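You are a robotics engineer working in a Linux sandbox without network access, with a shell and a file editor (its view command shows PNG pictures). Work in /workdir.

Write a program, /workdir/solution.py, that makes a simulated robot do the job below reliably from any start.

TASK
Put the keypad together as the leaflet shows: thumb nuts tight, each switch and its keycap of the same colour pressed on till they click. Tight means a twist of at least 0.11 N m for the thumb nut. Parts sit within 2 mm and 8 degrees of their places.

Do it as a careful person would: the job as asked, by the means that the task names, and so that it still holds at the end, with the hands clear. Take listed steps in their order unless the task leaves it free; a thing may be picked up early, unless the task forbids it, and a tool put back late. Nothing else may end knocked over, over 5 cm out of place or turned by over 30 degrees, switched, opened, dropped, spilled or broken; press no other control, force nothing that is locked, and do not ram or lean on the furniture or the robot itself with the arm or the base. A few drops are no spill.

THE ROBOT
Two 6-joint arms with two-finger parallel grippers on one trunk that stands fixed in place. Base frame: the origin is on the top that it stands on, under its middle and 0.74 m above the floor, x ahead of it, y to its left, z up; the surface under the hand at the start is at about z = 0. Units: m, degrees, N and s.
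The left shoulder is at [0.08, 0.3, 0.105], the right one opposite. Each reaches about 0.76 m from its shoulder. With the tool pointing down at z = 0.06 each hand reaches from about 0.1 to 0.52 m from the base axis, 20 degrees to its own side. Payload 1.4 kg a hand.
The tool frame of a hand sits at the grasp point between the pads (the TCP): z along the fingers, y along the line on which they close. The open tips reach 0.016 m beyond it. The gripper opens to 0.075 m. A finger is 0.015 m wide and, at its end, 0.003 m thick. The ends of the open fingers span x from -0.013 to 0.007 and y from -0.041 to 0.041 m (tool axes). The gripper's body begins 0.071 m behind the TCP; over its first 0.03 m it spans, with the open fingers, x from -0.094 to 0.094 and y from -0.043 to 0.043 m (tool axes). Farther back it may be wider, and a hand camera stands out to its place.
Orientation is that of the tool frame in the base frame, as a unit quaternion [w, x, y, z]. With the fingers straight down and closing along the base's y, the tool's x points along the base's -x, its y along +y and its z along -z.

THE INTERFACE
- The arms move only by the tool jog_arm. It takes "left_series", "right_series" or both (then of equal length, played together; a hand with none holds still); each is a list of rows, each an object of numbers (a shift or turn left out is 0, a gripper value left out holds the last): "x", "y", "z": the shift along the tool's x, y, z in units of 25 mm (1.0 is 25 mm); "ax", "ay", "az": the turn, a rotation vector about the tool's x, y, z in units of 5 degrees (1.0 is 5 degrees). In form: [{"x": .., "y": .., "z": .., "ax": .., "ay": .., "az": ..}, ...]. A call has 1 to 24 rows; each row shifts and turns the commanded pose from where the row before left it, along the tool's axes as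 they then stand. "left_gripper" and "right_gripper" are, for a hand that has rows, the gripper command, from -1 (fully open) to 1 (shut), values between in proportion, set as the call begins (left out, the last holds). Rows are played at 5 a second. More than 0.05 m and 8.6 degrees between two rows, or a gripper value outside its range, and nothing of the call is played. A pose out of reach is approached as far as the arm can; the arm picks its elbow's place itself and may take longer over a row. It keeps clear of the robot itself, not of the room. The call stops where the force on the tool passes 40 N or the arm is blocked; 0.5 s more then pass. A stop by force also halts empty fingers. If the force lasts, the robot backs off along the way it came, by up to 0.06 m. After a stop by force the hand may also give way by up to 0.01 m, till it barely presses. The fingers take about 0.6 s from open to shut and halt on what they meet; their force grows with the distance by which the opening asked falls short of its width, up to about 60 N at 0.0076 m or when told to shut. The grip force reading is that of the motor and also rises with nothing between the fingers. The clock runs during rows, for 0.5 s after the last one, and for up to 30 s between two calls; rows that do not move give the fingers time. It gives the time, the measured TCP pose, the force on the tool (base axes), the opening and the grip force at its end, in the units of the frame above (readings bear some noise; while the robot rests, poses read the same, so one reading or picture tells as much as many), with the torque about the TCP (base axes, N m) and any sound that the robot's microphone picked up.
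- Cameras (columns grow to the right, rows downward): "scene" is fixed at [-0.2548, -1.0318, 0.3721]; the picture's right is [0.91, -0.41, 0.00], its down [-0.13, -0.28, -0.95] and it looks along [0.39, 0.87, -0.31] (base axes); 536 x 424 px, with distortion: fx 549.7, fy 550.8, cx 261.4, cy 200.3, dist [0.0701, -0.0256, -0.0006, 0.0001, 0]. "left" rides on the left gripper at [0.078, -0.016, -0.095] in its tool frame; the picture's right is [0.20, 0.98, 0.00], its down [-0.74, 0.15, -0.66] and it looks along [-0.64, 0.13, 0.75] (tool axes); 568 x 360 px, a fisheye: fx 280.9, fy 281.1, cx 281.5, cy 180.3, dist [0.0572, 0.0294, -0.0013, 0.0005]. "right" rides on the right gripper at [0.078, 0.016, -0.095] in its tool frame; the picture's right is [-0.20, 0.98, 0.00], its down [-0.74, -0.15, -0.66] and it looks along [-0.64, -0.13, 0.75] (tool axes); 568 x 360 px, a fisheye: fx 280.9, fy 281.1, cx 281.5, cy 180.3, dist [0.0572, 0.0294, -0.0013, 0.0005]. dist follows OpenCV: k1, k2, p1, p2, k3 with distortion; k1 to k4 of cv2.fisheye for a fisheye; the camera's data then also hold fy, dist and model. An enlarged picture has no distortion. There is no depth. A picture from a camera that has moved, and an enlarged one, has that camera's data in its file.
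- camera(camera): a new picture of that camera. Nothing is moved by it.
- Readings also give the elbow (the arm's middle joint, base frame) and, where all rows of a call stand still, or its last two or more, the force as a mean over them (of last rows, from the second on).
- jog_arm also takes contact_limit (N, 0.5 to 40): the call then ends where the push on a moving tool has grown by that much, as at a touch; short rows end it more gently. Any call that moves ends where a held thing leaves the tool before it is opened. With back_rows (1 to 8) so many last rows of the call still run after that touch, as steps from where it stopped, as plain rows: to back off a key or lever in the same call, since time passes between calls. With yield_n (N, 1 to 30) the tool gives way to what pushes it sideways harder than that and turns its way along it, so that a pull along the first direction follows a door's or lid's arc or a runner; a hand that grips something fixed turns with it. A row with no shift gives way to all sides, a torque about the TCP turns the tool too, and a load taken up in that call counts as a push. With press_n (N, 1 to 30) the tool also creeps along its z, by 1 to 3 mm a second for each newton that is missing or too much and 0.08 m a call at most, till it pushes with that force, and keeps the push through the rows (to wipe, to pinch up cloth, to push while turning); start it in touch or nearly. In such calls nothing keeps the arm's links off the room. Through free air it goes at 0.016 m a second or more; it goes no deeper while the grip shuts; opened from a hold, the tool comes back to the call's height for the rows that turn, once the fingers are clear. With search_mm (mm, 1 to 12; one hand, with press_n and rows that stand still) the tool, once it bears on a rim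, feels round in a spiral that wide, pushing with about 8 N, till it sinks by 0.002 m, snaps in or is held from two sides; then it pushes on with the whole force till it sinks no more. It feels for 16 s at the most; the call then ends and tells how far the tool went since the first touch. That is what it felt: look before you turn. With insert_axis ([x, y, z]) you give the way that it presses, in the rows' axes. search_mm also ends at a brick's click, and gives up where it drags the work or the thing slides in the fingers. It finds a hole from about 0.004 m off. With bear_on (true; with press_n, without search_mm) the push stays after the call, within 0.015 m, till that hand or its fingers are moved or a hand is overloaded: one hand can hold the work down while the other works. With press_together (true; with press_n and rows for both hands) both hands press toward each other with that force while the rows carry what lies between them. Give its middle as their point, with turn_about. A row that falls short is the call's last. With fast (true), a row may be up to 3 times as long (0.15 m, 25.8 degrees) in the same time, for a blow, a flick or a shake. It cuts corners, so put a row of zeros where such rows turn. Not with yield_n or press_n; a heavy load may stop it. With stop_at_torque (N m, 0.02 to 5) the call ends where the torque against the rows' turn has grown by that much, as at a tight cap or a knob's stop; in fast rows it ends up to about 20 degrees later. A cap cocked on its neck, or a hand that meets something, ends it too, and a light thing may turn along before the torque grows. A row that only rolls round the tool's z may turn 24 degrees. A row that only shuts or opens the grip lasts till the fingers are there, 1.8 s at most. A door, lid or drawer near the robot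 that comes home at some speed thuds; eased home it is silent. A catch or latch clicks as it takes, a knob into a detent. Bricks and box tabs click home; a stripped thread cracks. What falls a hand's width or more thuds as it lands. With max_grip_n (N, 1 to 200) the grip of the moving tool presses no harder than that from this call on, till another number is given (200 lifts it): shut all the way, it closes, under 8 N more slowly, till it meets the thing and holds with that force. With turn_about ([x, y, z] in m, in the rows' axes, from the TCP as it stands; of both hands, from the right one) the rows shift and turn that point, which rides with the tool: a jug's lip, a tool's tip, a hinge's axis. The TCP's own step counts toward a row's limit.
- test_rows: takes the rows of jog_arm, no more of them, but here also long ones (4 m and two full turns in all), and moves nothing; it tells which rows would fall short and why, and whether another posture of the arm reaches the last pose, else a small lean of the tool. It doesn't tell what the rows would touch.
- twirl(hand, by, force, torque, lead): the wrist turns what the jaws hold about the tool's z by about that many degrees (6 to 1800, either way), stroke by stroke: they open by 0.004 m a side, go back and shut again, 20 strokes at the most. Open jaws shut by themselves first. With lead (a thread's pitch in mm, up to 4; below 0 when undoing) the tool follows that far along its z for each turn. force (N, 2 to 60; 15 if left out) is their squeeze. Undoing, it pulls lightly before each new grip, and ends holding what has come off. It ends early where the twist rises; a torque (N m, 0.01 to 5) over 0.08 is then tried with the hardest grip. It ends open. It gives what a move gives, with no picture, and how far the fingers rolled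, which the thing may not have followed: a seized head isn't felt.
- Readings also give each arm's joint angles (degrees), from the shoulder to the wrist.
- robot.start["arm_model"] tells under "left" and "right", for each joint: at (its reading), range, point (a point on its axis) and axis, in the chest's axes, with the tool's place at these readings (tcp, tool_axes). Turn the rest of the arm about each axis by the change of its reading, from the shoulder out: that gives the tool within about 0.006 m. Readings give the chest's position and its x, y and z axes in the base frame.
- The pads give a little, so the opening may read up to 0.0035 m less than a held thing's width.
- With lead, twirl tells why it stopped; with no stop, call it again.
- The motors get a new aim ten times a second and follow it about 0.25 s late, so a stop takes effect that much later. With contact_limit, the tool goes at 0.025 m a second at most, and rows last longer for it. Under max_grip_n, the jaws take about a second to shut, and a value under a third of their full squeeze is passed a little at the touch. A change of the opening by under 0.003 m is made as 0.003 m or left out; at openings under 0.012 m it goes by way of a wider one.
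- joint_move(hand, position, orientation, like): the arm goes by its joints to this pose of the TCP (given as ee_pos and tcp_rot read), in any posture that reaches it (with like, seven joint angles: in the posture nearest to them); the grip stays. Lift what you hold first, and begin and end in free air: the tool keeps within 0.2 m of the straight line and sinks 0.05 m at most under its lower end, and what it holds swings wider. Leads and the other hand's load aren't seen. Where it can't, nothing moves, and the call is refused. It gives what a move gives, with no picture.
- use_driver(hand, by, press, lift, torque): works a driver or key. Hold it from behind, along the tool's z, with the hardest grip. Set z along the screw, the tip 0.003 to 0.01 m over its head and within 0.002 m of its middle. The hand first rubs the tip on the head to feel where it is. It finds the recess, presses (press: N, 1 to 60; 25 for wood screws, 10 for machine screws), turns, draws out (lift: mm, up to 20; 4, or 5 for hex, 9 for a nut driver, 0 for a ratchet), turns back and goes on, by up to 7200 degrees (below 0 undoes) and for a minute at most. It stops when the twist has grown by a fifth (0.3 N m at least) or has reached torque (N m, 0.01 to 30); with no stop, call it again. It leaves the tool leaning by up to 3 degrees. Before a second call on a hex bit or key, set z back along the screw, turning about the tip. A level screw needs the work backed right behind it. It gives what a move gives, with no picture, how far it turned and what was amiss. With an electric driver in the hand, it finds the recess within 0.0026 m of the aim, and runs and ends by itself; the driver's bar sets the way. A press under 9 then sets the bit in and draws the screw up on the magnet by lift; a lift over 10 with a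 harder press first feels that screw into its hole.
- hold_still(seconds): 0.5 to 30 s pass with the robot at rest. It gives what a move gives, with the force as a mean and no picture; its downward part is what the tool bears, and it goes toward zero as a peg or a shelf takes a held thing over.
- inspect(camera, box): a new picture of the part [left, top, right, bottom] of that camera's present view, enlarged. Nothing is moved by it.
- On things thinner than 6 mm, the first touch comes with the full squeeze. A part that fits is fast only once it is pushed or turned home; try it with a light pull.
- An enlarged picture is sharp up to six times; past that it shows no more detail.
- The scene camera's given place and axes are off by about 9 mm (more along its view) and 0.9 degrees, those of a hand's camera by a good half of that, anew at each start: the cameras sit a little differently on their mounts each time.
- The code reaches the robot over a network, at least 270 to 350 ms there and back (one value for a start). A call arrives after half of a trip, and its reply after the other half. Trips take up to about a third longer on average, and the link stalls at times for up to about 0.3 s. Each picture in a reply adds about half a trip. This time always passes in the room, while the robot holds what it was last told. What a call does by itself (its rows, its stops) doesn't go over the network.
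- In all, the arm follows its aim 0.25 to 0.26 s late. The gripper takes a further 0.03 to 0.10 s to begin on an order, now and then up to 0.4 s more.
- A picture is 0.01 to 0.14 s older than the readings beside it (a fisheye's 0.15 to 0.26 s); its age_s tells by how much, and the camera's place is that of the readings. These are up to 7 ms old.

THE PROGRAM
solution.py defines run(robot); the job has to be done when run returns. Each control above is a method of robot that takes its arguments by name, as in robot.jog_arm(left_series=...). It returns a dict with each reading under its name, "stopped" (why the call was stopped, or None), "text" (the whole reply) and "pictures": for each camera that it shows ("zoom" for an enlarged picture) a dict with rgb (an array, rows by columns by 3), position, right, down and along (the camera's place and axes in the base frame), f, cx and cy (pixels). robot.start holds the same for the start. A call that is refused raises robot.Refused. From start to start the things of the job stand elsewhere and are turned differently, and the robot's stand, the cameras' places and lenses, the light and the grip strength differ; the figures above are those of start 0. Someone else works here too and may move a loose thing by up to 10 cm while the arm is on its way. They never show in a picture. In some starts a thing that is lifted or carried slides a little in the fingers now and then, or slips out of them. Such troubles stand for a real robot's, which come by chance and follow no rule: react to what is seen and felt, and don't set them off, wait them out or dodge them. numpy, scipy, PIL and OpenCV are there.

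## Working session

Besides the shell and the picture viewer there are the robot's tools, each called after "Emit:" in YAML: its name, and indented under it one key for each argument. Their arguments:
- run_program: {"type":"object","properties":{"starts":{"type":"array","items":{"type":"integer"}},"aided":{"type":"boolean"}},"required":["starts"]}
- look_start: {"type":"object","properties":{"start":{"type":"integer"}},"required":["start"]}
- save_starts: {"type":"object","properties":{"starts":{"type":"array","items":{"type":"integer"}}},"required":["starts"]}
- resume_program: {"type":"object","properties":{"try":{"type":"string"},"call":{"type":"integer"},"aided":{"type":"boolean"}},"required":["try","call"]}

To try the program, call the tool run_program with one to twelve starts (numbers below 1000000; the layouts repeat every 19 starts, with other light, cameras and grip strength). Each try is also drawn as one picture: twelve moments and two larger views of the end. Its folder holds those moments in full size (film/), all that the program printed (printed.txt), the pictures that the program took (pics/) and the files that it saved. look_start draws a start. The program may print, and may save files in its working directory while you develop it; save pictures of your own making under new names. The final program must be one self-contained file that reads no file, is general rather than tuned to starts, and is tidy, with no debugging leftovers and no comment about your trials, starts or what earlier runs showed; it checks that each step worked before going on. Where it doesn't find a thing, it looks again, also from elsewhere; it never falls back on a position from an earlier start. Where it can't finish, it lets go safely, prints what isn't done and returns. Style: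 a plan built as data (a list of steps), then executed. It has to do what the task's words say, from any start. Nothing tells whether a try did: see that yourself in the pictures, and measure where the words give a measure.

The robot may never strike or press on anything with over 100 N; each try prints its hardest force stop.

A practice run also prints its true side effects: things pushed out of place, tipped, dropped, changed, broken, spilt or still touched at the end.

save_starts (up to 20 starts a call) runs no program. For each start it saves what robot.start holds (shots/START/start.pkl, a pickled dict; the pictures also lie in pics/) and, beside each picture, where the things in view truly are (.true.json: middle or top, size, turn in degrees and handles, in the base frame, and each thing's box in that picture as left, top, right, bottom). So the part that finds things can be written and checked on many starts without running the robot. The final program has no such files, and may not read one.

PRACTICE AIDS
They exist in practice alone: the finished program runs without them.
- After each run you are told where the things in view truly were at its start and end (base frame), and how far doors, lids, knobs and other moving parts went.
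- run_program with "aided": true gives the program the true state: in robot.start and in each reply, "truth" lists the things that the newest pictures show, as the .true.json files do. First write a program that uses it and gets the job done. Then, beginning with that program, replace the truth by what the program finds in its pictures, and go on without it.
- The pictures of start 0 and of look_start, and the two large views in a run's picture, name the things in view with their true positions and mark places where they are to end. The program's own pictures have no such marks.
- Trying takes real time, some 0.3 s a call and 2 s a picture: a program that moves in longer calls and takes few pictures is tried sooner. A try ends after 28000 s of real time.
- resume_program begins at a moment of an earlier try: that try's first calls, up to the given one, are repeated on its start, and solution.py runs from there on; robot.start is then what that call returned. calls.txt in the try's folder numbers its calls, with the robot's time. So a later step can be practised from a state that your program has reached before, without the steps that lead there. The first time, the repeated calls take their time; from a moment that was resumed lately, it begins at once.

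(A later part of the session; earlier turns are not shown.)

```bash
cd /workdir; cat src/f_find.py src/g_room.py
```

```text
# ---------------------------------------------------------------- finding things in pictures

HUES = {"red": 2, "orange": 23, "yellow": 47, "green": 133, "blue": 225, "purple": 277, "brass": 39}
USUAL_SCORE = {"case": 0.8, "board": 0.85, "plate": 0.85, "nut": 0.78, "switch": 0.72, "keycap": 0.9}
HUE_BANDS = ((-25, 13), (13, 70), (100, 175), (195, 252), (252, 335))


def colours(view):
    """Hue (degrees), saturation and greenness of each pixel."""
    if view.colours is None:
        rgb = cv2.GaussianBlur(view.rgb, (0, 0), 0.6 if view.lens else 1.2).astype(np.float32) + 3
        hue, saturation, _ = cv2.cvtColor(rgb / 258, cv2.COLOR_RGB2HSV).transpose(2, 0, 1)
        view.colours = wrap(hue - 150) + 150, saturation, np.log(rgb[..., 1] ** 2 / rgb[..., 0] / rgb[..., 2])
    return view.colours


def tinted(view, low, high):
    """Which pixels have a strong colour within these hues."""
    hue, saturation, _ = colours(view)
    return (hue > low) & (hue <= high) & (saturation > np.where((hue > 15) & (hue < 70), 0.5, 0.42))


def set_tint(view, hue):
    """Mark the pixels of this hue that are more strongly coloured than the table and the trays."""
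    hues, saturation, _ = colours(view)
    low, high = (hue - 19, hue + 19) if hue < 70 else (85, 175) if hue < 185 else HUE_BANDS[3 + (hue > 252)]
    near = (hues > low) & (hues <= high)
    ground = saturation[near & (saturation < 0.46)]
    least = np.percentile(ground, 70) + 0.12 if len(ground) > 0.08 * near.size else 0
    view.cues["tint"] = np.float32(near & (saturation > np.clip(least, 0.33, 0.52)))


def blobs(view):
    """Coloured patches as large as a small part would be: their hues and outlines."""
    found = []
    for band in HUE_BANDS:
        mask = tinted(view, *band) & ~cover(view, view.hiders)
        mask = cv2.morphologyEx(np.uint8(mask), cv2.MORPH_CLOSE, np.ones((3, 3), np.uint8))
        for outline in cv2.findContours(mask, cv2.RETR_EXTERNAL, cv2.CHAIN_APPROX_SIMPLE)[0]:
            if len(outline) < 4:
                continue
            outline = cv2.convexHull(outline)[:, 0]
            centre, sides, _ = cv2.minAreaRect(outline)
            place = view.on_level(np.array(centre), 0.009)
            distance = norm(place - view.eye[:3, 3])
            scale = view.f[0] / distance * MM
            if view.inside(outline, 6).all() and distance < 0.6 and 9 < max(sides) / scale < 36 and min(sides) / scale > 4.5:
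                patch = cv2.fillConvexPoly(np.zeros_like(mask), outline, 1) & mask
                found.append((float(np.median(colours(view)[0][patch > 0])), outline))
    return found


def coloured_area(view, kind, T):
    """Which pixels the coloured body of a small part would fill."""
    mask = np.zeros(view.size[::-1], np.uint8)
    solids = SHAPES[kind].solids
    for _, _, corners, cue in solids[::1 if apply(inv(T), view.eye[:3, 3])[2] > 5 * MM else -1]:
        pixels = np.int32(view.project(apply(T, corners)).clip(-3000, 3000) * 16)
        cv2.fillConvexPoly(mask, cv2.convexHull(pixels), int(cue == "tint"), shift=4)
    return mask


def outlines_of(mask, pixels_per_mm):
    """Convex outlines of a mask's patches, without slivers."""
    for operation, width in ((cv2.MORPH_OPEN, 0.9), (cv2.MORPH_CLOSE, 2.0)):
        mask = cv2.morphologyEx(mask, operation, np.ones((int(width * pixels_per_mm / 2) * 2 + 1,) * 2, np.uint8))
    return [cv2.convexHull(c)[:, 0] for c in cv2.findContours(mask, cv2.RETR_EXTERNAL, cv2.CHAIN_APPROX_SIMPLE)[0]]


@functools.lru_cache(None)
def silhouettes(kind):
    """Turns of a small part, and how far its colour reaches from its middle in 32 directions in each."""
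    view = View({"rgb": np.zeros((120, 120, 3), np.uint8), "f": 1000, "cx": 60, "cy": 60}, shift(z=-0.25))
    turns, reaches = [], []
    for tilt in range(0, 181, 9):
        for side in range(0, 90, 90 if kind == "nut" else 10):
            R = rot(X * tilt * DEG) @ rot(Z * side * DEG)
            outlines = outlines_of(coloured_area(view, kind, pose(R, -R @ SHAPES[kind].middle)), 4)
            for spin in range(0, 360, 10) if outlines else ():
                turns.append(rot(Z * spin * DEG) @ R)
                points = (np.vstack(outlines) - 60) / 4000 @ rot(Z * spin * DEG)[:2, :2].T
                reaches.append((points @ circle(2, sides=32).T).max(0))
    return np.array(turns), np.array(reaches)


def rough_poses(view, kind, outline, distance, count):
    """Poses in which the part has about this outline: upright first, then the best others."""
    rays = view.rays(outline)
    basis, ring = swing(Z, unit(rays.mean(0))), circle(2, sides=32)
    rays = rays @ basis
    reach = (rays[:, :2] / rays[:, 2:] @ ring.T).max(0)
    turns, reaches = silhouettes(kind)
    centred = np.eye(32) - ring @ ring.T / 16
    scale = (reaches @ centred @ reach / ((reaches @ centred) ** 2).sum(1) + 0.5 / distance) / 1.5
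    misfit = np.linalg.norm((reaches * scale[:, None] - reach) @ centred, axis=1) / scale
    turns = basis @ turns
    chosen = [np.argmin(misfit + (turns[:, 2, 2] < 0.99))]
    for _ in range(count):
        chosen.append(np.argmin(misfit))
        misfit[turns[:, :, 2] @ turns[chosen[-1], :, 2] > 0.95] = np.inf
    poses = []
    for index in chosen:
        offset = ring.T @ (reach - scale[index] * reaches[index]) / 16
        R = turns[index] if poses else swing(turns[index, :, 2], Z) @ turns[index]
        poses.append(pose(R, view.eye[:3, 3] + basis @ np.r_[offset, 1] / scale[index] - R @ SHAPES[kind].middle))
    return poses


def in_plain_sight(view):
    """Which pixels are neither hidden nor bleached by the sun."""
    return ~cover(view, view.hiders) & (view.rgb.max(-1) < 225)


def likeness(view, kind, fit):
    """How well a fit of a small part explains the picture's edges and colour; about 1 when it is right."""
    drawn = coloured_area(view, kind, fit.T) > 0
    around = cover(view, [(SHAPES[kind], fit.T)], int(2 * MM * view.scale(fit.T[:3, 3]))) & in_plain_sight(view)
    shown = view.cues["tint"] > 0
    overlap = (drawn & shown & around).sum() / max(((drawn | shown) & around).sum(), 1)
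    return fit.score / USUAL_SCORE[kind] * min(1.0, overlap / 0.78)


def filled(view, kind, T):
    """The share of a small part's visible area that shows its colour."""
    drawn = (coloured_area(view, kind, T) > 0) & in_plain_sight(view)
    return (view.cues["tint"][drawn].sum() + 10) / (drawn.sum() + 10)


def recognise(view, hue, near, kinds=SMALL, hiders=()):
    """The small part of this hue that is nearest to a place in an enlarged picture: its kind and fit."""
    set_tint(view, hue)
    hiders, scale, pixel = hiders or view.hiders, view.scale(near) * MM, view.project(near)
    outlines = [outline for outline in outlines_of(np.uint8(view.cues["tint"]), scale)
                if 40 < cv2.contourArea(outline) / scale ** 2 < 800]
    kinds = [kind for kind in kinds if kind != "nut" or abs(hue - HUES["brass"]) < 22]
    best = None, Fit(np.eye(4))
    if not outlines:
        return best
    outline = min(outlines, key=lambda points: norm(points.mean(0) - pixel))
    distance = norm(view.on_level(outline.mean(0), near[2]) - view.eye[:3, 3])
    starts = {kind: rough_poses(view, kind, outline, distance, 10) for kind in kinds}
    for rank, kind in itertools.product(range(11), kinds):
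        if rank and kind == kinds[0] and best[1].score > 0.95 - 0.015 * rank:
            break
        fit = fit_shape([view], SHAPES[kind], starts[kind][rank], (2, 1, 0.6, 0.3), hiders)
        if fit.score / USUAL_SCORE[kind] > best[1].score:
            off_level = abs(apply(fit.T, SHAPES[kind].middle)[2] - near[2])
            fit.score = likeness(view, kind, fit) / (1 + (off_level / 0.06) ** 3)
            best = max(best, (kind, fit), key=lambda found: found[1].score)
    return best


def hue_of(view, kind, T):
    """The hue that a part shows where it is fitted."""
    hue, saturation, _ = colours(view)
    patch = cover(view, [(SHAPES[kind], T)]) & ~cover(view, view.hiders)
    patch &= saturation >= np.percentile(saturation[patch], 50)
    return float(np.median(hue[patch]))


def best_fit(view, shape, starts, reaches, hiders, spreads=None):
    """The best of the fits from several poses; with spreads, each is held near the pose it began at."""
    fits = [fit_shape([view], shape, T, reaches, hiders, spreads and (T, *spreads)) for T in starts]
    return max(fits, key=lambda fit: fit.score * min(1.0, fit.seen / 30), default=Fit(np.eye(4)))


def beats_chance(view, shape, fit):
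    """Whether a fit finds clearly more edges than the shape does anywhere, as it would on a speckled ground."""
    beside = fit.T @ shift(4 * MM, 2.5 * MM) @ turn(Z, 6)
    return fit.score > 0.25 + fit_shape([view], shape, beside, (0.3,), view.hiders, (beside, (1e-6,) * 3, (1e-3,) * 3)).score


def match_long(view, kind, shape, T, reach, turns):
    """Rough poses of a long, level thing whose middle is within reach of where it is at T."""
    grain = max(1.25 * MM, reach / 100)
    flat = overhead(view, apply(T, shape.middle), reach + 0.09, grain)
    green = cv2.blur(np.float32(colours(flat)[2] > 0.25), (int(0.02 / grain),) * 2)
    away = np.linalg.norm(np.indices(green.shape) - len(green) / 2, axis=0) * grain
    return match_shape(flat, shape, T, turns, (away < reach) & (green > 0.4 if kind == "board" else green < 0.6))


# ---------------------------------------------------------------- the things and the room

class Thing:
    """A part of the keypad, and where it was last seen."""

    def __init__(self, kind, colour=None):
        self.kind, self.colour, self.shape = kind, colour, SHAPES[kind]
        self.hue = HUES.get(colour)
        self.sighting = self.key = self.case = self.site = None
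        self.found, self.untouched, self.fast, self.score, self.stops = False, True, False, 0.0, 0

    def __str__(self):
        return f"{self.colour or ''} {self.kind}".strip()

    @property
    def T(self):
        if self.site is not None:
            return self.case.T @ self.site
        arm, read, q, in_tool = self.sighting
        tool = arm.corrected(read, q)
        T = tool @ in_tool
        ray = T[:3, 3] - (tool @ arm.mount)[:3, 3]
        if self.kind in SMALL and norm(ray) > 0.22:  # from afar, its size tells its distance less well than the table
            T = pose(p=ray * (TRAY / 2 - self.lowest(T)) / ray[2]) @ T
        return T

    def lowest(self, T):
        return apply(T, self.shape.corners)[:, 2].min()

    @property
    def middle(self):
        return apply(self.T, self.shape.middle)

    def seen(self, view, T, moved=False):
        self.sighting, self.found = (view.arm, view.read, view.q, inv(view.tool) @ T), True
        if moved or self.key is None:
            self.key = object()

    def left_by(self, arm):
        self.sighting, self.key = (arm, arm.read, arm.q, arm.grip), None

    def alike(self, T, like):
        """Of the poses in which the thing looks as it does at T, the one nearest to another."""
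        degrees = heading((inv(T) @ like)[:3, 0] + np.cross((inv(T) @ like)[:3, 1], Z))
        return T @ turn(Z, degrees - wrap(degrees, SYMMETRY[self.kind]))


SYMMETRY = {"case": 360, "board": 360, "plate": 180, "nut": 1e-3, "switch": 90, "keycap": 90}
CELL, CORNER, CELLS = 0.003, np.array([-0.3, -0.96]), (400, 640)
GROUND = np.dstack([np.moveaxis(np.indices(CELLS) + 0.5, 0, -1) * CELL + CORNER, np.zeros(CELLS)])
TRAY, STAND = 0.006, 0.014
LEAFLETS_FROM, LEAFLET_SLOPE = 0.41, 1.8
BLOCKED = 50.0


def cells(points):
    index = ((np.asarray(points)[..., :2] - CORNER) / CELL).astype(int).clip(0, np.array(CELLS) - 1)
    return index[..., 0], index[..., 1]


def stamp(layer, points, value):
    """Fill the cells under the hull of these points."""
    return cv2.fillConvexPoly(layer, cv2.convexHull(np.int32(np.transpose(cells(points)[::-1]))), float(value))


def under(points, margin=0.0):
    return widen(stamp(np.zeros(CELLS, np.uint8), points, 1), margin) > 0


def disc(radius):
    return cv2.getStructuringElement(cv2.MORPH_ELLIPSE, (2 * round(radius / CELL) + 1,) * 2)


def widen(layer, margin):
    return cv2.dilate(layer, disc(margin))


def without_specks(mask, radius):
    return cv2.morphologyEx(np.uint8(mask), cv2.MORPH_OPEN, disc(radius)) > 0


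class Room:
    """Heights of what stays where it is. What isn't green table or a tray is taken to stand in the way."""

    def __init__(self, arms):
        self.arms, self.views, self.first_seen = arms, [], {}
        self.floor = self.tall = self.bare = self.inside = None

    @staticmethod
    def ground_in(view):
        """For each cell: 0 where the view doesn't show it, 2 where it shows bare table, else 1."""
        greenness = colours(view)[2]
        picture = 1 + cv2.medianBlur(np.uint8((greenness > 0.29) & (greenness < 0.8)), 5)
        picture[cover(view, view.hiders, 4)] = 0
        near = np.linalg.norm(GROUND - view.eye[:3, 3], axis=-1) < 0.7
        return cv2.remap(picture, np.float32(view.project(GROUND)), None, cv2.INTER_NEAREST) * near

    def chart(self, things, afresh=False):
        for view in self.views:
            if afresh or not hasattr(view, "ground"):
                view.refresh()
                view.ground = self.ground_in(view)
        for_green, against = (sum(view.ground == value for view in self.views) for value in (2, 1))
        green = for_green > 0
        table = np.vstack([GROUND[without_specks(green, 0.02)][:, :2], [(0.38, 0.33), (0.38, -0.33)]])
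        table = table[ConvexHull(table).vertices]
        self.inside = under(np.vstack([table, table * (0, 1) + (CORNER[0], 0)]))

        self.floor, known = np.zeros(CELLS, np.float32), green.copy()
        for kind, thing in self.first_seen.items():
            if kind == "case":
                known |= under(apply(thing.T, thing.shape.corners), 0.02)
                continue
            T = thing.T @ turn(Z, 180 * (thing.T[0, 1] < 0))
            tray = under(apply(T, prism(oblong(215, 255, at=(0, -88)), 0, 0) * MM), 0.012) & ~green
            self.floor[without_specks(tray, 0.006)] = TRAY
            stamp(self.floor, apply(T, thing.shape.corners * (0.9, 0.4, 1)), STAND)
            known |= tray
        strange = without_specks(~known, 0.015)
        self.bare = self.inside & ~strange & (self.floor == 0) & ~without_specks(against > for_green, 0.012)

        far = cv2.morphologyEx(np.uint8(strange & (GROUND[..., 0] > LEAFLETS_FROM)), cv2.MORPH_CLOSE, disc(0.03)) > 0
        count = np.cumsum(far, 0)
        depth = (count - np.maximum.accumulate(np.where(far, 0, count), 0)) * CELL
        least = np.where(strange, 0.05, 0).astype(np.float32)
        for thing in (thing for thing in things if thing.found):
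            least[under(apply(thing.T, thing.shape.corners), 0.035)] = 0
        for arm in self.arms:
            plate = under(arm.chain.foot + prism(oblong(76, 204), 0, 0) * MM)
            self.floor[plate], self.bare[plate], least[widen(np.uint8(plate), 0.02) > 0] = 0.02, False, 0
        self.tall = np.float32(np.where(self.inside, np.maximum(least, depth * LEAFLET_SLOPE), 9))


@functools.lru_cache(None)
def hand_points(opening_mm, side):
    """Points all over the fingers, the gripper's body and the camera, in the tool frame."""
    points = []
    for low, high in zip(np.array(FINGER), np.array(FINGER[1:])):
        for z, back, front, thick in (low, (low + high) / 2):
            for x in np.linspace(back, front, 2 + int((front - back) / 22)):
                across = (0, thick) if z > -12 else (thick,)
                points += [(x, sign * (opening_mm / 2 + y), z) for sign in (1, -1) for y in across]
    points += [(x, y, -62) for x in (-94, -60, -25, 8) for y in (-1, 0, 1) * np.array(max(43, opening_mm / 2 + 24))]
    points += [(x, y, z) for x, y in circle(64, (-44, 0), 6) for z in (-100, -150)]
    points += [(78 + x, -16 * side + y, -102 + z) for x, y in circle(40, sides=6) for z in (-14, 12)]
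    return np.array(points + [(x, -8 * side, -112) for x in (10, 35)]) * MM


def link_balls(joints, axes):
    """Balls (middles, radii) that fill an arm: its foot and upper arm first, then forearm and wrist."""
    shoulder, elbow, wrist = joints[1:4]
    above = unit(np.cross(wrist - elbow, axes[2])) * 0.03
    return (np.array([joints[0] * (1, 1, 0.6), *(shoulder + (elbow - shoulder) * k / 4 for k in range(5)),
                      *(elbow + (wrist - elbow) * k / 4 + above * (1 - k / 4) for k in range(1, 5)),
                      joints[4] + 0.035 * unit(joints[4] - joints[5] - axes[5] * (axes[5] @ (joints[4] - joints[5])))]),
            np.array([45, 48, 34, 34, 34, 48, 40, 36, 34, 38, 42]) * MM)


POLE = np.array([(0, 0, 0)] + [(0, 0, 0.05 * k) for k in range(1, 10)]), np.array([0.06] + [0.025] * 9)
AROUND = np.vstack([np.c_[circle(2, sides=8), np.zeros(8)], -Z])


class Space:
    """The room with the given things in it, for telling how safe a posture is; if rough, the robot isn't asked."""

    def __init__(self, room, things, margin, rough):
        self.room, self.rough, self.low = room, rough, np.zeros(CELLS, np.float32)
        solids = [apply(T, solid[2]) for thing in things for T in [thing.T] for solid in thing.shape.solids]
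        for corners in sorted(solids, key=lambda corners: corners[:, 2].max()):
            stamp(self.low, corners, corners[:, 2].max())
        self.clearance = cv2.distanceTransform(np.uint8(room.bare & (self.low == 0)), cv2.DIST_L2, 5) * CELL
        self.low = np.maximum(self.low, room.floor)
        self.near_low = widen(np.where(self.low > TRAY * 1.5, self.low + 0.008, self.low), 0.006)
        self.tall, self.near_tall = widen(room.tall, margin), widen(room.tall, margin + 0.021)
        self.bodies = {}
        for arm, other in itertools.permutations(room.arms):
            balls = link_balls(*other.chain.frames(other.parking)[1:])
            hand = apply(other.chain.forward(other.parking), [(-0.044, 0, -0.1), (-0.04, 0, -0.04), (0.07, 0, -0.1)])
            self.bodies[arm] = np.vstack([POLE[0], balls[0], hand]), np.r_[POLE[1], balls[1], 0.05, 0.07, 0.035]

    def risk(self, arm, q, opening, load=None):
        """0 in free air, more when near or on something, over BLOCKED in something. load: points in the tool frame."""
        read, joints, axes = arm.chain.frames(q)
        middles, radii = link_balls(joints, axes)
        hand = hand_points(round(opening / MM), arm.side)
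        hand = apply(arm.corrected(read, q), hand if load is None else np.vstack([hand, load]))
        limbs = (middles[3:, None] + radii[3:, None, None] * AROUND).reshape(-1, 3)
        points = np.vstack([hand, limbs])
        at, z = cells(points), np.maximum(points[:, 2], 0)
        others = self.bodies[arm]
        room = min((cdist(points, others[0]) - others[1]).min(), (cdist(hand, middles[:5]) - radii[:5]).min())
        dug = max((self.low[at] - points[:, 2]).max(), 0) / MM
        hits = (self.tall[at] > z).sum() + max(dug - 7, 0) + max(0.012 - room, 0) / MM
        return (0.1 * (self.near_low[at] > z).sum() + 0.15 * (self.near_tall[at] > z).sum() + 2.5 * min(dug, 7)
                + 0.4 * np.clip((0.035 - room) / MM, 0, 23) + (BLOCKED + hits if hits > 0 else 0))

    def cost(self, arm, poses, opening, load=None):
        """How awkward the worst of these tool poses is; infinite if one can't be taken."""
        worst = 0.0
        for T in poses:
            q = arm.joints(T)
            risk = np.inf if q is None else self.risk(arm, q, opening, load)
            if risk >= BLOCKED:
                return np.inf
            worst = max(worst, risk + max(14 - arm.chain.slack(q), 0) / 4 + abs(q[5]) / 120)
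        return worst if self.rough or arm.allowed(poses[0]) else np.inf

    def routes(self, arm, goal, opening, load=None):
        """Lists of postures that lead safely to the goal posture, the better ones first."""
        start, chain = arm.q, arm.chain

        @functools.lru_cache(None)
        def risks(a, b):
            a, b = np.array(a), np.array(b)
            count = int(np.abs((b - a) * (1, 1, 1, 0.6, 0.6, 0.4)).max() / 2.5) + 1
            return [self.risk(arm, a + (b - a) * k / count, opening, load) for k in range(1, count + 1)]

        ends = [[], *([chain.lifted(start, h)] for h in (0.03, 0.07))]
        ways = [[[], [chain.lifted(goal, 0.03)], [chain.lifted(goal, 0.07)]]]
        ways += [[[arm.drawn_in(start, radius, roll), arm.drawn_in(goal, radius, roll), *last]
                  for roll in (start[5], goal[5], 0, 90, -90) for last in ([], [chain.lifted(goal, 0.05)])]
                 for radius in (0.26, 0.21, 0.32)]
        limit = max(BLOCKED - 1, self.risk(arm, start, opening, load) + 2)
        fair = 1 + max(self.risk(arm, q, opening, load) for q in (start, goal))
        rough = []
        for way in ways:
            for middle, first in itertools.product(way, ends):
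                route = [start, *first, *middle, goal]
                along = []
                for a, b in zip(route, route[1:]):
                    along += risks(tuple(a), tuple(b)) if max(along, default=0) <= limit else []
                if sum(along) <= 2 * fair and max(along) <= fair:
                    yield route[1:]
                elif max(along) <= limit:
                    rough.append((sum(along), route[1:]))
        yield from (route for _, route in sorted(rough, key=lambda item: item[0]))
```

```bash
cd /workdir; cat src/h_plan.py src/i_eyes.py
```

```text
# ---------------------------------------------------------------- choosing grasps and places

@dataclass(frozen=True)
class Handling:
    """How a kind of part is held and seated. Lengths are in mm."""
    width: float            # between the fingers
    tip: float              # height of the finger tips on the part
    squeeze: float          # in N
    seat: float = 0.0       # height of its seat in the case
    rim: float = 0.0        # how far over its seat it stops when it is askew
    rest: float = 0.0       # how far over its seat it stops when it is in
    play: float = 0.0       # how far to the side it may be and still go in
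    offsets: tuple = (0,)   # where along it the fingers may hold it, the better places first

    @property
    def opening(self):
        return (self.width + 12) * MM


HANDLING = {"case": Handling(53, 3.0, 50),
            "board": Handling(30, -1.2, 40, 15.25, 1.2, 0.0, 0.6, (30, 18, 45, -18, -30, -45)),
            "plate": Handling(34, -1.0, 40, 18.0, 11.6, 0.0, 0.65, (30, 18, 45, -18, -30, -45, 76, -76)),
            "nut": Handling(18, 4.0, 45, 22.0, 7.6, 4.4, 0.45),
            "switch": Handling(16, 6.2, 30, 17.3, 4.9, 1.0, 0.55),
            "keycap": Handling(18, 1.5, 40, 28.7, 4.8, 1.2, 0.55)}
PAD = np.array([1.2, 0, 14]) * MM
TIPS = np.array([(-3.7, 0, 16), (7, 0, 16)]) * MM
LEANS = (-41, 26)
STAND_OFF = 0.045
DETOUR = 30.0


@dataclass(frozen=True)
class Grasp:
    """A way to hold a part: the hand's turn about the part's z, its lean about the closing line, its place along it."""
    kind: str
    yaw: float = 0
    lean: float = 0
    offset: float = 0

    def T(self):
        T = turn(Z, self.yaw) @ shift(-self.offset * MM) @ pose(DOWN) @ turn(Y, self.lean) @ pose(p=-PAD)
        if abs(self.lean) > 48:
            return raised(T @ shift(z=3 * MM), SHAPES[self.kind].middle[2])
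        return raised(T, HANDLING[self.kind].tip * MM - apply(T, TIPS)[:, 2].min())

    def on(self, P):
        """The tool's pose for a part at P, with the finger tips kept off what the part lies on."""
        T, shape = P @ self.T, SHAPES[self.kind]
        tips = apply(T, [tip + side * HANDLING[self.kind].opening / 2 * Y for tip in TIPS for side in (-1, 1)])
        ground = apply(P, shape.corners)[:, 2].min()
        if self.kind == "board" or (self.kind == "plate" and ground > TRAY + 0.004):
            ground -= 0.003
        return raised(T, max(ground + 0.8 * MM - tips[:, 2].min(), 0))


@functools.lru_cache(None)
def grasps(kind):
    yaws = range(0, 360, 180 if kind in LARGE else 30 if kind == "nut" else 90)
    leans = range(-36, 25, 12) if kind in LARGE else range(-180, 180, 6)
    return [Grasp(kind, *choice) for choice in itertools.product(yaws, leans, HANDLING[kind].offsets)]


def resting(thing):
    """The thing's pose, set level where it is nearly so; a tilted nut gets its y level."""
    R = thing.T[:3, :3]
    if angle(R[:, 2], Z) < (2 if thing.kind in LARGE else 8):
        R = swing(R[:, 2], Z) @ R
    elif thing.kind == "nut":
        R = R @ rot(Z * wrap(heading(R[2]), 180) * DEG)
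    return pose(R, thing.middle - R @ thing.shape.middle)


def lean_of(T):
    """How far a tool is leant about its closing line, in degrees; below 0 its camera is lowered."""
    return heading((-T[2, 2], T[2, 0]))


def softness(arm, T):
    """A cost for fine work at T: the farther the arm reaches, the less exact and the less firm it is."""
    return (max(norm((T[:3, 3] - arm.chain.foot)[:2]) - 0.33, 0) / 0.03) ** 2


def load_points(shape, grip):
    """Points all over a held part, in the tool frame."""
    low, high = shape.corners.min(0), shape.corners.max(0)
    along = np.linspace(low[0], high[0], 2 + int((high[0] - low[0]) / 0.03))
    return apply(grip, list(itertools.product(along, (low[1], high[1]), (low[2],))) + [(0, 0, high[2])])


def site_of(step):
    return shift(step.x * MM, 0, HANDLING[step.kind].seat * MM)


class Planner:
    """Chooses which arm takes a part how, how it goes onto its seat and where it is put down on the way."""

    def __init__(self, room, things):
        self.room, self.arms, self.things, self.case = room, room.arms, things, things[0]
        self.margin, self.failed = 0.03, []

    def space(self, without=(), rough=False):
        without = [*without, *(arm.part for arm in self.arms)]
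        present = [thing for thing in self.things if thing.found and thing not in without]
        return Space(self.room, present, self.margin, rough)

    def on_floor(self, thing):
        """The thing's resting pose, no lower than the table or tray under it."""
        P = resting(thing)
        return raised(P, max(min(self.room.floor[cells(thing.middle)], TRAY) - thing.lowest(P), 0))

    def seating_space(self):
        return self.space([thing for thing in self.things if thing.site is not None])

    @staticmethod
    def arc(space, arm, N):
        """The cost of turning a nut at N, and the hand's first and last turn about it in a stroke."""
        ahead = heading(N[:3, 3] - arm.chain.foot) - heading(N[:3, 0])
        turns = np.arange(110, -111, -10)
        costs = [space.cost(arm, [raised(N @ Grasp("nut", ahead + t).T, 0.007)], 0.03) for t in turns]
        strokes = [(max(costs[k:k + count + 1]) + 0.6 * (17 - count), ahead + turns[k], ahead + turns[k + count])
                   for count in range(7, 18) for k in range(len(turns) - count)]
        return min(strokes)

    def ending(self, space, arm, step, grip, C):
        """The cost of seating a part that is held so, with the case at C, and its best site there."""
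        handling, site, best = HANDLING[step.kind], site_of(step), (np.inf, None)
        if step.kind == "nut":
            if angle(grip[:3, 2], -Z) > 8:
                return best
            cost, first, _ = self.arc(space, arm, C @ site)
            turns = [first - heading(-inv(grip)[:3, 0])] * int(cost < np.inf)
        else:
            cost, turns = 0.0, range(0, 360, SYMMETRY[step.kind])
        for seat in (site @ turn(Z, degrees) for degrees in turns):
            tool = seat @ inv(grip)
            too_deep = site[2, 3] + (handling.tip - 2.5) * MM - apply(tool, TIPS)[:, 2].min()
            across = step.kind == "nut" or abs(tool[1, 1]) > 0.98
            if across and too_deep < 0 and LEANS[0] < lean_of(tool) < LEANS[1] + 3:
                poses = [raised(C @ tool, height * MM) for height in (handling.rest, handling.rim + 15)]
                total = cost + space.cost(arm, poses, handling.opening) + 0.12 * abs(lean_of(tool))
                total += softness(arm, poses[0]) * (0.3 if step.kind in LARGE else 1)
                best = min(best, (total + 20 * tool[0, 0] * site[0, 3], seat), key=lambda option: option[0])
        return best

    def endings(self, step, C, space=None):
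        """A function that tells the cost of seating the step's part for an arm and a grasp."""
        space = space or self.seating_space()

        @functools.lru_cache(None)
        def cost(arm, yaw, lean, offset):
            grip = inv(Grasp(step.kind, yaw, lean, offset).T)
            return self.ending(space, arm, step, grip, C)[0] if lean % 12 == 0 and -40 < lean < 30 else np.inf

        return lambda arm, grasp: cost(arm, grasp.yaw * (step.kind == "board"), grasp.lean, grasp.offset)

    def least(self, step, C, space=None):
        """The least cost of seating the step's part."""
        endings = self.endings(step, C, space)
        return min(endings(arm, Grasp(step.kind, 0, lean, HANDLING[step.kind].offsets[0]))
                   for arm in self.arms for lean in (0, -12, -24))

    def best_grasp(self, space, P, options, onward, limit=np.inf):
        """The cheapest of these (arm, grasp) options for a part at P, counting what comes after."""
        rated = []
        for arm, grasp in options:
            R = P[:3, :3] @ grasp.T[:3, :3]
            if abs(R[2, 1]) < 0.5 and LEANS[0] < lean_of(R) < LEANS[1]:
                order = HANDLING[grasp.kind].offsets.index(grasp.offset)
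                rated.append((0.06 * abs(lean_of(R)) + 12 * abs(R[2, 1]) + 0.6 * order, arm, grasp))
        best = (limit, None, None)
        for cost, arm, grasp in sorted(rated, key=lambda option: option[0]):
            if cost < best[0] and arm.chain.solve(P @ grasp.T, -10) is not None:
                cost += onward(arm, grasp)
                if cost < best[0]:
                    T = grasp.on(P)
                    cost += space.cost(arm, [T, T @ shift(z=-STAND_OFF)], HANDLING[grasp.kind].opening)
                    cost += 6 * sum(other is arm and np.all(np.less(gap(T, B), (0.015, 15))) for other, B in self.failed)
                    best = min(best, (cost, arm, grasp), key=lambda option: option[0])
        return best

    def choose(self, step, things):
        """The thing to take for a step, and the arm and grasp for it."""
        endings, best = self.endings(step, self.case.T), (np.inf, None, None, None)

        def onward(arm, grasp):
            left_over = max(LEANS[0] - grasp.lean, grasp.lean - LEANS[1], 0)
            return min(endings(arm, grasp), DETOUR * (1 + (step.kind in LARGE)) + 0.6 * left_over)

        for thing in things:
            options = list(itertools.product(self.arms, grasps(thing.kind)))
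            cost, arm, grasp = self.best_grasp(self.space([thing]), self.on_floor(thing), options, onward, best[0])
            best = (cost, thing, arm, grasp) if arm else best
        return best[1:]

    def free_spots(self, space, arms):
        """Places on the bare table, those first that lie well for these arms."""
        points = GROUND[::6, ::6][space.clearance[::6, ::6] > 0.022]
        costs = sum((np.linalg.norm(points - arm.chain.foot, axis=1) - 0.28) ** 2 / 0.005 for arm in arms)
        costs += 60 * np.maximum(0.05 - space.clearance[cells(points)], 0) + 20 * np.maximum(0.12 - points[:, 0], 0)
        spots = []
        for point in points[np.argsort(costs)][:400]:
            if all(norm(point - other) > 0.03 for other in spots):
                spots.append(point)
        return spots

    def put_down_pose(self, arm, step):
        """Where the held part is put down: as near upright as the hand allows, and ready for the next grasp."""
        shape, kind, space = arm.part.shape, arm.part.kind, self.space()
        endings = self.endings(step, self.case.T)
        options = [(endings(*option), *option) for option in itertools.product(self.arms, grasps(kind))]
        options = [option[1:] for option in sorted(options, key=lambda option: option[0]) if option[0] < np.inf]
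        lean = lean_of(inv(arm.grip))
        hand = pose(inv(arm.grip)[:3, :3])
        best = (np.inf, None)
        for allowed in (np.clip(lean, *np.multiply(LEANS, share)) for share in (0.97, 0.7, 0.3)):
            for spot in self.free_spots(space, {arm, options[0][0] if options else arm})[:5 if kind in SMALL else 40]:
                for P in (pose(p=spot) @ turn(Z, yaw) for yaw in range(0, 360, 30)):
                    T = P @ hand @ turn(Y, allowed - lean)
                    corners = apply(T @ arm.grip, shape.corners)
                    lowest = min(corners[:, 2].min(), apply(T, TIPS)[:, 2].min() - 0.8 * MM)
                    T = pose(p=(spot - apply(T @ arm.grip, shape.middle)) * (1, 1, 0) - lowest * Z) @ T
                    if space.clearance[cells(apply(T, load_points(shape, arm.grip)))].min() > 0.008:
                        cost = space.cost(arm, [T, raised(T, 0.025)], HANDLING[kind].opening) + 0.2 * abs(allowed - lean)
                        if cost < best[0]:
                            cost += self.best_grasp(space, P, options[:24], endings, 2 * DETOUR)[0]
                            best = min(best, (cost, T), key=lambda option: option[0])
            if best[0] < DETOUR:
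                break
        if best[1] is None:
            raise Trouble(f"there is no room to put the {arm.part} down")
        return best[1] @ arm.grip

    def hardship(self, steps, C, limit):
        """The cost of the hardest of these steps with the case at C, or the limit if it isn't under it."""
        space, worst = self.space([self.case], rough=True), 0.0
        for step in steps:
            thing = next(thing for thing in self.things if thing.kind == step.kind)
            if step.kind in LARGE and thing.found:
                options, endings = itertools.product(self.arms, grasps(step.kind)), self.endings(step, C, space)
                cost = self.best_grasp(self.space([thing], rough=True), self.on_floor(thing), options, endings, limit)[0]
            else:
                cost = self.least(step, C, space)
            worst = max(worst, cost)
            if worst >= limit:
                return limit
        return worst

    def case_move(self, steps):
        """The least move of the case after which all these steps are in reach: arm, grasp and pose, or None."""
        C, space = resting(self.case), self.space([self.case])
        steps = [step for step in steps if step.kind in LARGE or abs(step.x) > HOLES[-2]]
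        steps.sort(key=lambda step: step.kind != "nut")
        best = self.hardship(steps, C, 3 * DETOUR), None
        if best[0] < DETOUR:
            return None
        outline = load_points(self.case.shape, np.eye(4))
        moves = itertools.product(*[np.arange(-0.09, 0.091, 0.015)] * 2, range(-60, 61, 12))
        for size, x, y, yaw in sorted((np.hypot(x, y) / 0.004 + abs(yaw) / 3, x, y, yaw) for x, y, yaw in moves):
            goal = shift(x, y) @ C @ turn(Z, yaw)
            if size + 5 < best[0] and space.clearance[cells(apply(goal, outline))].min() > 0.006:
                cost = size + self.hardship(steps, goal, best[0] - size)
                if cost < best[0]:
                    def onward(arm, grasp):
                        return space.cost(arm, [grasp.on(goal), raised(grasp.on(goal), 0.025)], HANDLING["case"].opening)
                    _, arm, grasp = self.best_grasp(space, C, itertools.product(self.arms, grasps("case")), onward)
                    best = (cost, (arm, grasp, goal)) if arm else best
        return best[1]


# ---------------------------------------------------------------- keeping track of the things

NUDGES = ((0, 0), (3, 0), (-3, 0), (6, 0), (-6, 0), (0, 3), (0, -3))


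@functools.lru_cache(None)
def faint(kind):
    """A part's shape as a piece of the keypad, where a small part's edges count for less."""
    shape = copy.copy(SHAPES[kind])
    if kind in SMALL:
        shape.weight, shape.cue = shape.weight / 4, np.full(len(shape.cue), "")
    return shape


def colour_of(view, kind, T):
    hue = hue_of(view, kind, T)
    return "brass" if kind == "nut" else min(COLOURS, key=lambda colour: abs(HUES[colour] - hue))


def refit(view, thing, T, hiders=(), shape=None, spreads=((5 * MM,) * 3, (1.5, 1.5, 3))):
    """Fit a thing that should be near T. The score is about 1 where it is there."""
    kind, shape, hiders = thing.kind, shape or thing.shape, view.hiders + list(hiders)
    if kind in SMALL:
        set_tint(view, thing.hue)
        starts = [shift(x * MM, y * MM) @ T for x, y in ((0, 0), (2, 2), (2, -2), (-2, 2), (-2, -2))]
        fit = best_fit(view, shape, starts, (2.5, 1.5, 0.8, 0.4), hiders)
        fit.score = likeness(view, kind, fit)
        if fit.score < 0.88:
            other = recognise(view, thing.hue, apply(T, shape.middle), [kind], hiders)[1]
            fit = other if other.score > fit.score + 0.03 else fit
        if fit.score > 0.3 and colour_of(view, kind, fit.T) != thing.colour:
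            fit.score = 0.0
    else:
        starts = [T @ shift(x * MM, y * MM) for x, y in NUDGES]
        fit = best_fit(view, shape, starts, (2.5, 1.5, 1, 0.5), hiders, spreads)
        if fit.score < 0.88 * USUAL_SCORE[kind] and angle(T[:3, 2], Z) < 10:
            starts = [fit.T, *match_long(view, kind, shape, T, 0.045, range(-12, 13, 3))]
            fit = best_fit(view, shape, starts, (4, 3, 2, 1, 0.5), hiders, spreads)
            starts = [fit.T @ shift(x * MM) for x in HOLES[1:4] - HOLES[2]]
            fit = best_fit(view, shape, starts, (2.5, 1.5, 1, 0.5), hiders, spreads)
        fit.score *= min(1.0, fit.seen / 100) / USUAL_SCORE[kind]
    fit.T = thing.alike(fit.T, T)
    return fit


class Lookout:
    """Finds the things in the pictures of the hands' cameras."""

    def __init__(self, room, things):
        self.room, self.things, self.case = room, things, things[0]
        self.calibration, self.no_parts = Calibration(room.arms), []

    def model(self, thing, without=None):
        """A thing's shape; that of the case includes what has been put on it."""
        parts = [part for part in self.things if part.site is not None and part is not without and thing is self.case]
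        return joined([(thing.shape, np.eye(4)), *((faint(part.kind), part.site) for part in parts)])

    def note(self, thing, view, fit, learn=True):
        """Take a fit for the thing's place, and learn from it about the arm."""
        middle = apply(fit.T, thing.shape.middle)
        thing.seen(view, fit.T, moved=not thing.found or norm(middle - thing.middle) > 0.045)
        height = None
        if thing.kind in LARGE:
            first = self.room.first_seen.get(thing.kind)
            if first is None or (thing.untouched and norm(first.middle - middle) > 0.15):
                first = self.room.first_seen[thing.kind] = copy.copy(thing)
            height = 0.0 if thing is self.case else STAND if first.key is thing.key else None
            first.sighting = thing.sighting if first.key is thing.key else first.sighting
        if learn:
            self.calibration.add(view, fit, thing.shape.middle, thing.key, height)

    def studs(self):
        return [apply(self.case.T, (x * MM, 0, 0.018)) for x in STUDS if self.case.found]

    def confirm(self, arm, thing, margin=0.02, learn=True):
        """Look closely where a thing should be, and tell whether it is there."""
        shape = self.model(thing)
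        view = arm.look(apply(thing.T, shape.corners), margin)
        fit = refit(view, thing, thing.T, shape=shape)
        if fit.score > 0.7:
            self.note(thing, view, fit, learn)
        return fit.score > 0.7

    def scan(self, arm):
        """Look from where the arm stands for whatever is missing."""
        view = arm.look()
        self.room.views.append(view)
        for thing in self.things:
            if thing.kind in LARGE and thing.site is None and thing is not arm.part:
                view.refresh()
                if not thing.found:
                    self._seek_long(view, thing)
                elif sum(sighting[0] is arm and sighting[-1] is not None for sighting in self.calibration.sightings) < 4:
                    index, _ = visible_edges(view, thing.shape, thing.T, view.hiders)
                    if thing.shape.weight[index].sum() > 480 and norm(thing.middle - view.eye[:3, 3]) < 0.42:
                        self.confirm(arm, thing, 0.03)
        self.room.chart(self.things)
        accounted = []
        for hue, outline in blobs(view):
            view.refresh()
            self._seek_small(view, hue, view.on_level(outline.mean(0), 0.009), accounted)
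        view.smoothed.clear()

    def _seek_long(self, view, thing):
        kind, shape = thing.kind, self.model(thing)
        ahead = pose(p=view.on_level(view.size / 2, 0.0 if thing is self.case else STAND))
        starts = [T for T in match_long(view, kind, shape, ahead, 0.26, range(0, 180, 5))
                  if T[0, 3] > 0 and (self.room.tall[cells(T[:3, 3])] < 0.15 or T[0, 3] < LEAFLETS_FROM)]
        fit = best_fit(view, shape, starts, (6, 4, 2.5), view.hiders, ((0.03,) * 3, (5, 5, 10)))
        if fit.score > 0.52 and fit.seen > 300:
            view = view.arm.look(apply(fit.T, shape.corners), 0.015)
            starts = [fit.T @ turn(Z, yaw) @ shift(x * MM) for yaw in range(0, 360, SYMMETRY[kind] // 2)
                      for x in (0, -9.5, 9.5, -19, 19)]
            fit = best_fit(view, shape, starts, (5, 3, 2, 1, 0.5), view.hiders, ((0.03,) * 3, (5, 5, 10)))
            plausible = fit.seen > 300 and angle(fit.T[:3, 2], Z) < 20 and abs(fit.T[2, 3]) < 0.06
            if plausible and fit.score > 0.75 * USUAL_SCORE[kind] and beats_chance(view, shape, fit):
                self.note(thing, view, fit)
                for nut, stud in itertools.product(self.things if thing is self.case else (), self.studs()):
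                    if nut.kind == "nut" and nut.found and nut.site is None and norm(nut.middle - stud) < 0.045:
                        nut.found = False

    def _seek_small(self, view, hue, place, accounted):
        """Make out a coloured patch, unless it is known or can't be a missing part."""
        alike = [thing for thing in self.things if thing.hue is not None and abs(thing.hue - hue) < 24]

        def shows_at(point, within):
            return norm(view.project(point) - view.project(place)) < within * view.scale(place)

        known = [thing for thing in alike if thing.found and shows_at(thing.middle, 0.012)]
        accounted += known
        if (known or all(thing.found for thing in alike) or self.room.tall[cells(place)] > 0.06
                or (25 < hue < 55 and any(shows_at(stud, 0.015) for stud in self.studs()))
                or sum(norm(place - other) < 0.02 for other in self.no_parts) > 1):
            return
        view = view.arm.look(place, 0.022)
        kind, fit = recognise(view, hue, place)
        if fit.score < 0.72:
            self.no_parts.append(place)
            return
        colour, middle = colour_of(view, kind, fit.T), apply(fit.T, SHAPES[kind].middle)
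        loose = [thing for thing in self.things if (thing.kind, thing.colour) == (kind, colour)
                 and thing not in accounted and thing is not view.arm.part]
        same = [thing for thing in loose if thing.found and norm(thing.middle - middle) < 0.05]
        for thing in (same or [thing for thing in loose if not thing.found])[:1]:
            accounted.append(thing)
            if thing.site is None:
                self.note(thing, view, fit)

    def check_grip(self, arm, view=None):
        """See how the held part lies in the fingers; in a given picture, if it still lies about as it did."""
        part = arm.part
        if view:
            view = view.empty_handed()
            if part.hue is not None:
                set_tint(view, part.hue)
            T = view.tool @ arm.grip
            fit = fit_shape([view], part.shape, T, (0.8, 0.4), view.hiders, (T, (0.3 * MM,) * 3, (0.3,) * 3))
            if fit.score > 0.85 * arm.grip_score:
                arm.grip = inv(view.tool) @ fit.T
                return
        view = arm.look(apply(arm.pose @ arm.grip, part.shape.corners), 0.008).empty_handed()
        shape, arm.grip_score = self.model(part), 0.0
        fit = refit(view, part, view.tool @ arm.grip, shape=shape)
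        grip = inv(view.tool) @ fit.T
        astray = np.abs(apply(grip, shape.middle) - PAD)[1:].max()
        if fit.score < 0.55 or astray > (0.05 if part.kind in LARGE else 0.016):
            raise Trouble(f"the {part} can't be made out in the fingers")
        arm.grip, arm.grip_score = grip, fit_shape([view], shape, fit.T, (0.4,), view.hiders).score

    def sight(self, arm, part=None, afresh=True):
        """See where the case is, with a part on it left out, and how the held part lies."""
        shape, C = self.model(self.case, part), self.case.T
        view = arm.look(apply(C, shape.corners), 0.006)
        hiders = [(part.shape, part.T)] if part else []
        spreads = (3 * MM, 3 * MM, 1.5 * MM), (0.4, 0.4, 1)
        fit = fit_shape([view], shape, C, (2.5, 1.5, 1, 0.5), view.hiders + hiders, (C, *spreads))
        fit.score /= USUAL_SCORE["case"]
        if afresh or fit.score < 0.93 * self.case.score:
            fit = max(fit, refit(view, self.case, C, hiders, shape, spreads), key=lambda fit: fit.score)
        if fit.score < 0.62:
            self.case.found = False
            raise Trouble("the case isn't where it was")
        self.case.score = fit.score
        self.note(self.case, view, fit, learn=False)
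        if arm.part:
            self.check_grip(arm, view)
        return view

    def locate_on_case(self, arm, part):
        """Where a part that was put on the case lies, in the case's frame; None if it doesn't show there."""
        view = self.sight(arm, part)
        eye = view.eye[:3, 3] * (1, 1, 0)
        view.hiders += [(other.shape, other.T) for other in self.things if other.site is not None and other.kind in SMALL
                        and norm(other.middle * (1, 1, 0) - eye) < norm(part.middle * (1, 1, 0) - eye) - 0.005]
        hiders = [(self.model(self.case, part), self.case.T)]
        fit = refit(view, part, part.T, hiders)
        if part.kind in SMALL:
            seated = best_fit(view, part.shape, [raised(part.T, height * MM) for height in (0, 1.5, 3)], (1.2, 0.7, 0.4),
                              view.hiders + hiders, ((0.5 * MM, 0.5 * MM, 1.5 * MM), (1.5, 1.5, 3)))
            colour = min(1.0, filled(view, part.kind, seated.T) / 0.6)
            seated.score *= colour / USUAL_SCORE[part.kind]
            if part.fast and colour > 0.6:
                return part.site, view
            fit = seated if seated.score > 0.8 * fit.score else fit
        T = inv(self.case.T) @ fit.T
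        if part.kind in SMALL:  # its bearing is seen better than its distance
            ray = unit(apply(T, part.shape.middle) - apply(inv(self.case.T), view.eye[:3, 3]))
            farther = (part.site - T)[:2, 3] @ ray[:2] / max(ray[:2] @ ray[:2], 0.15)
            T = pose(p=ray * np.clip(farther, -4 * MM, 4 * MM)) @ T
        return T if fit.score > 0.55 else None, view
```

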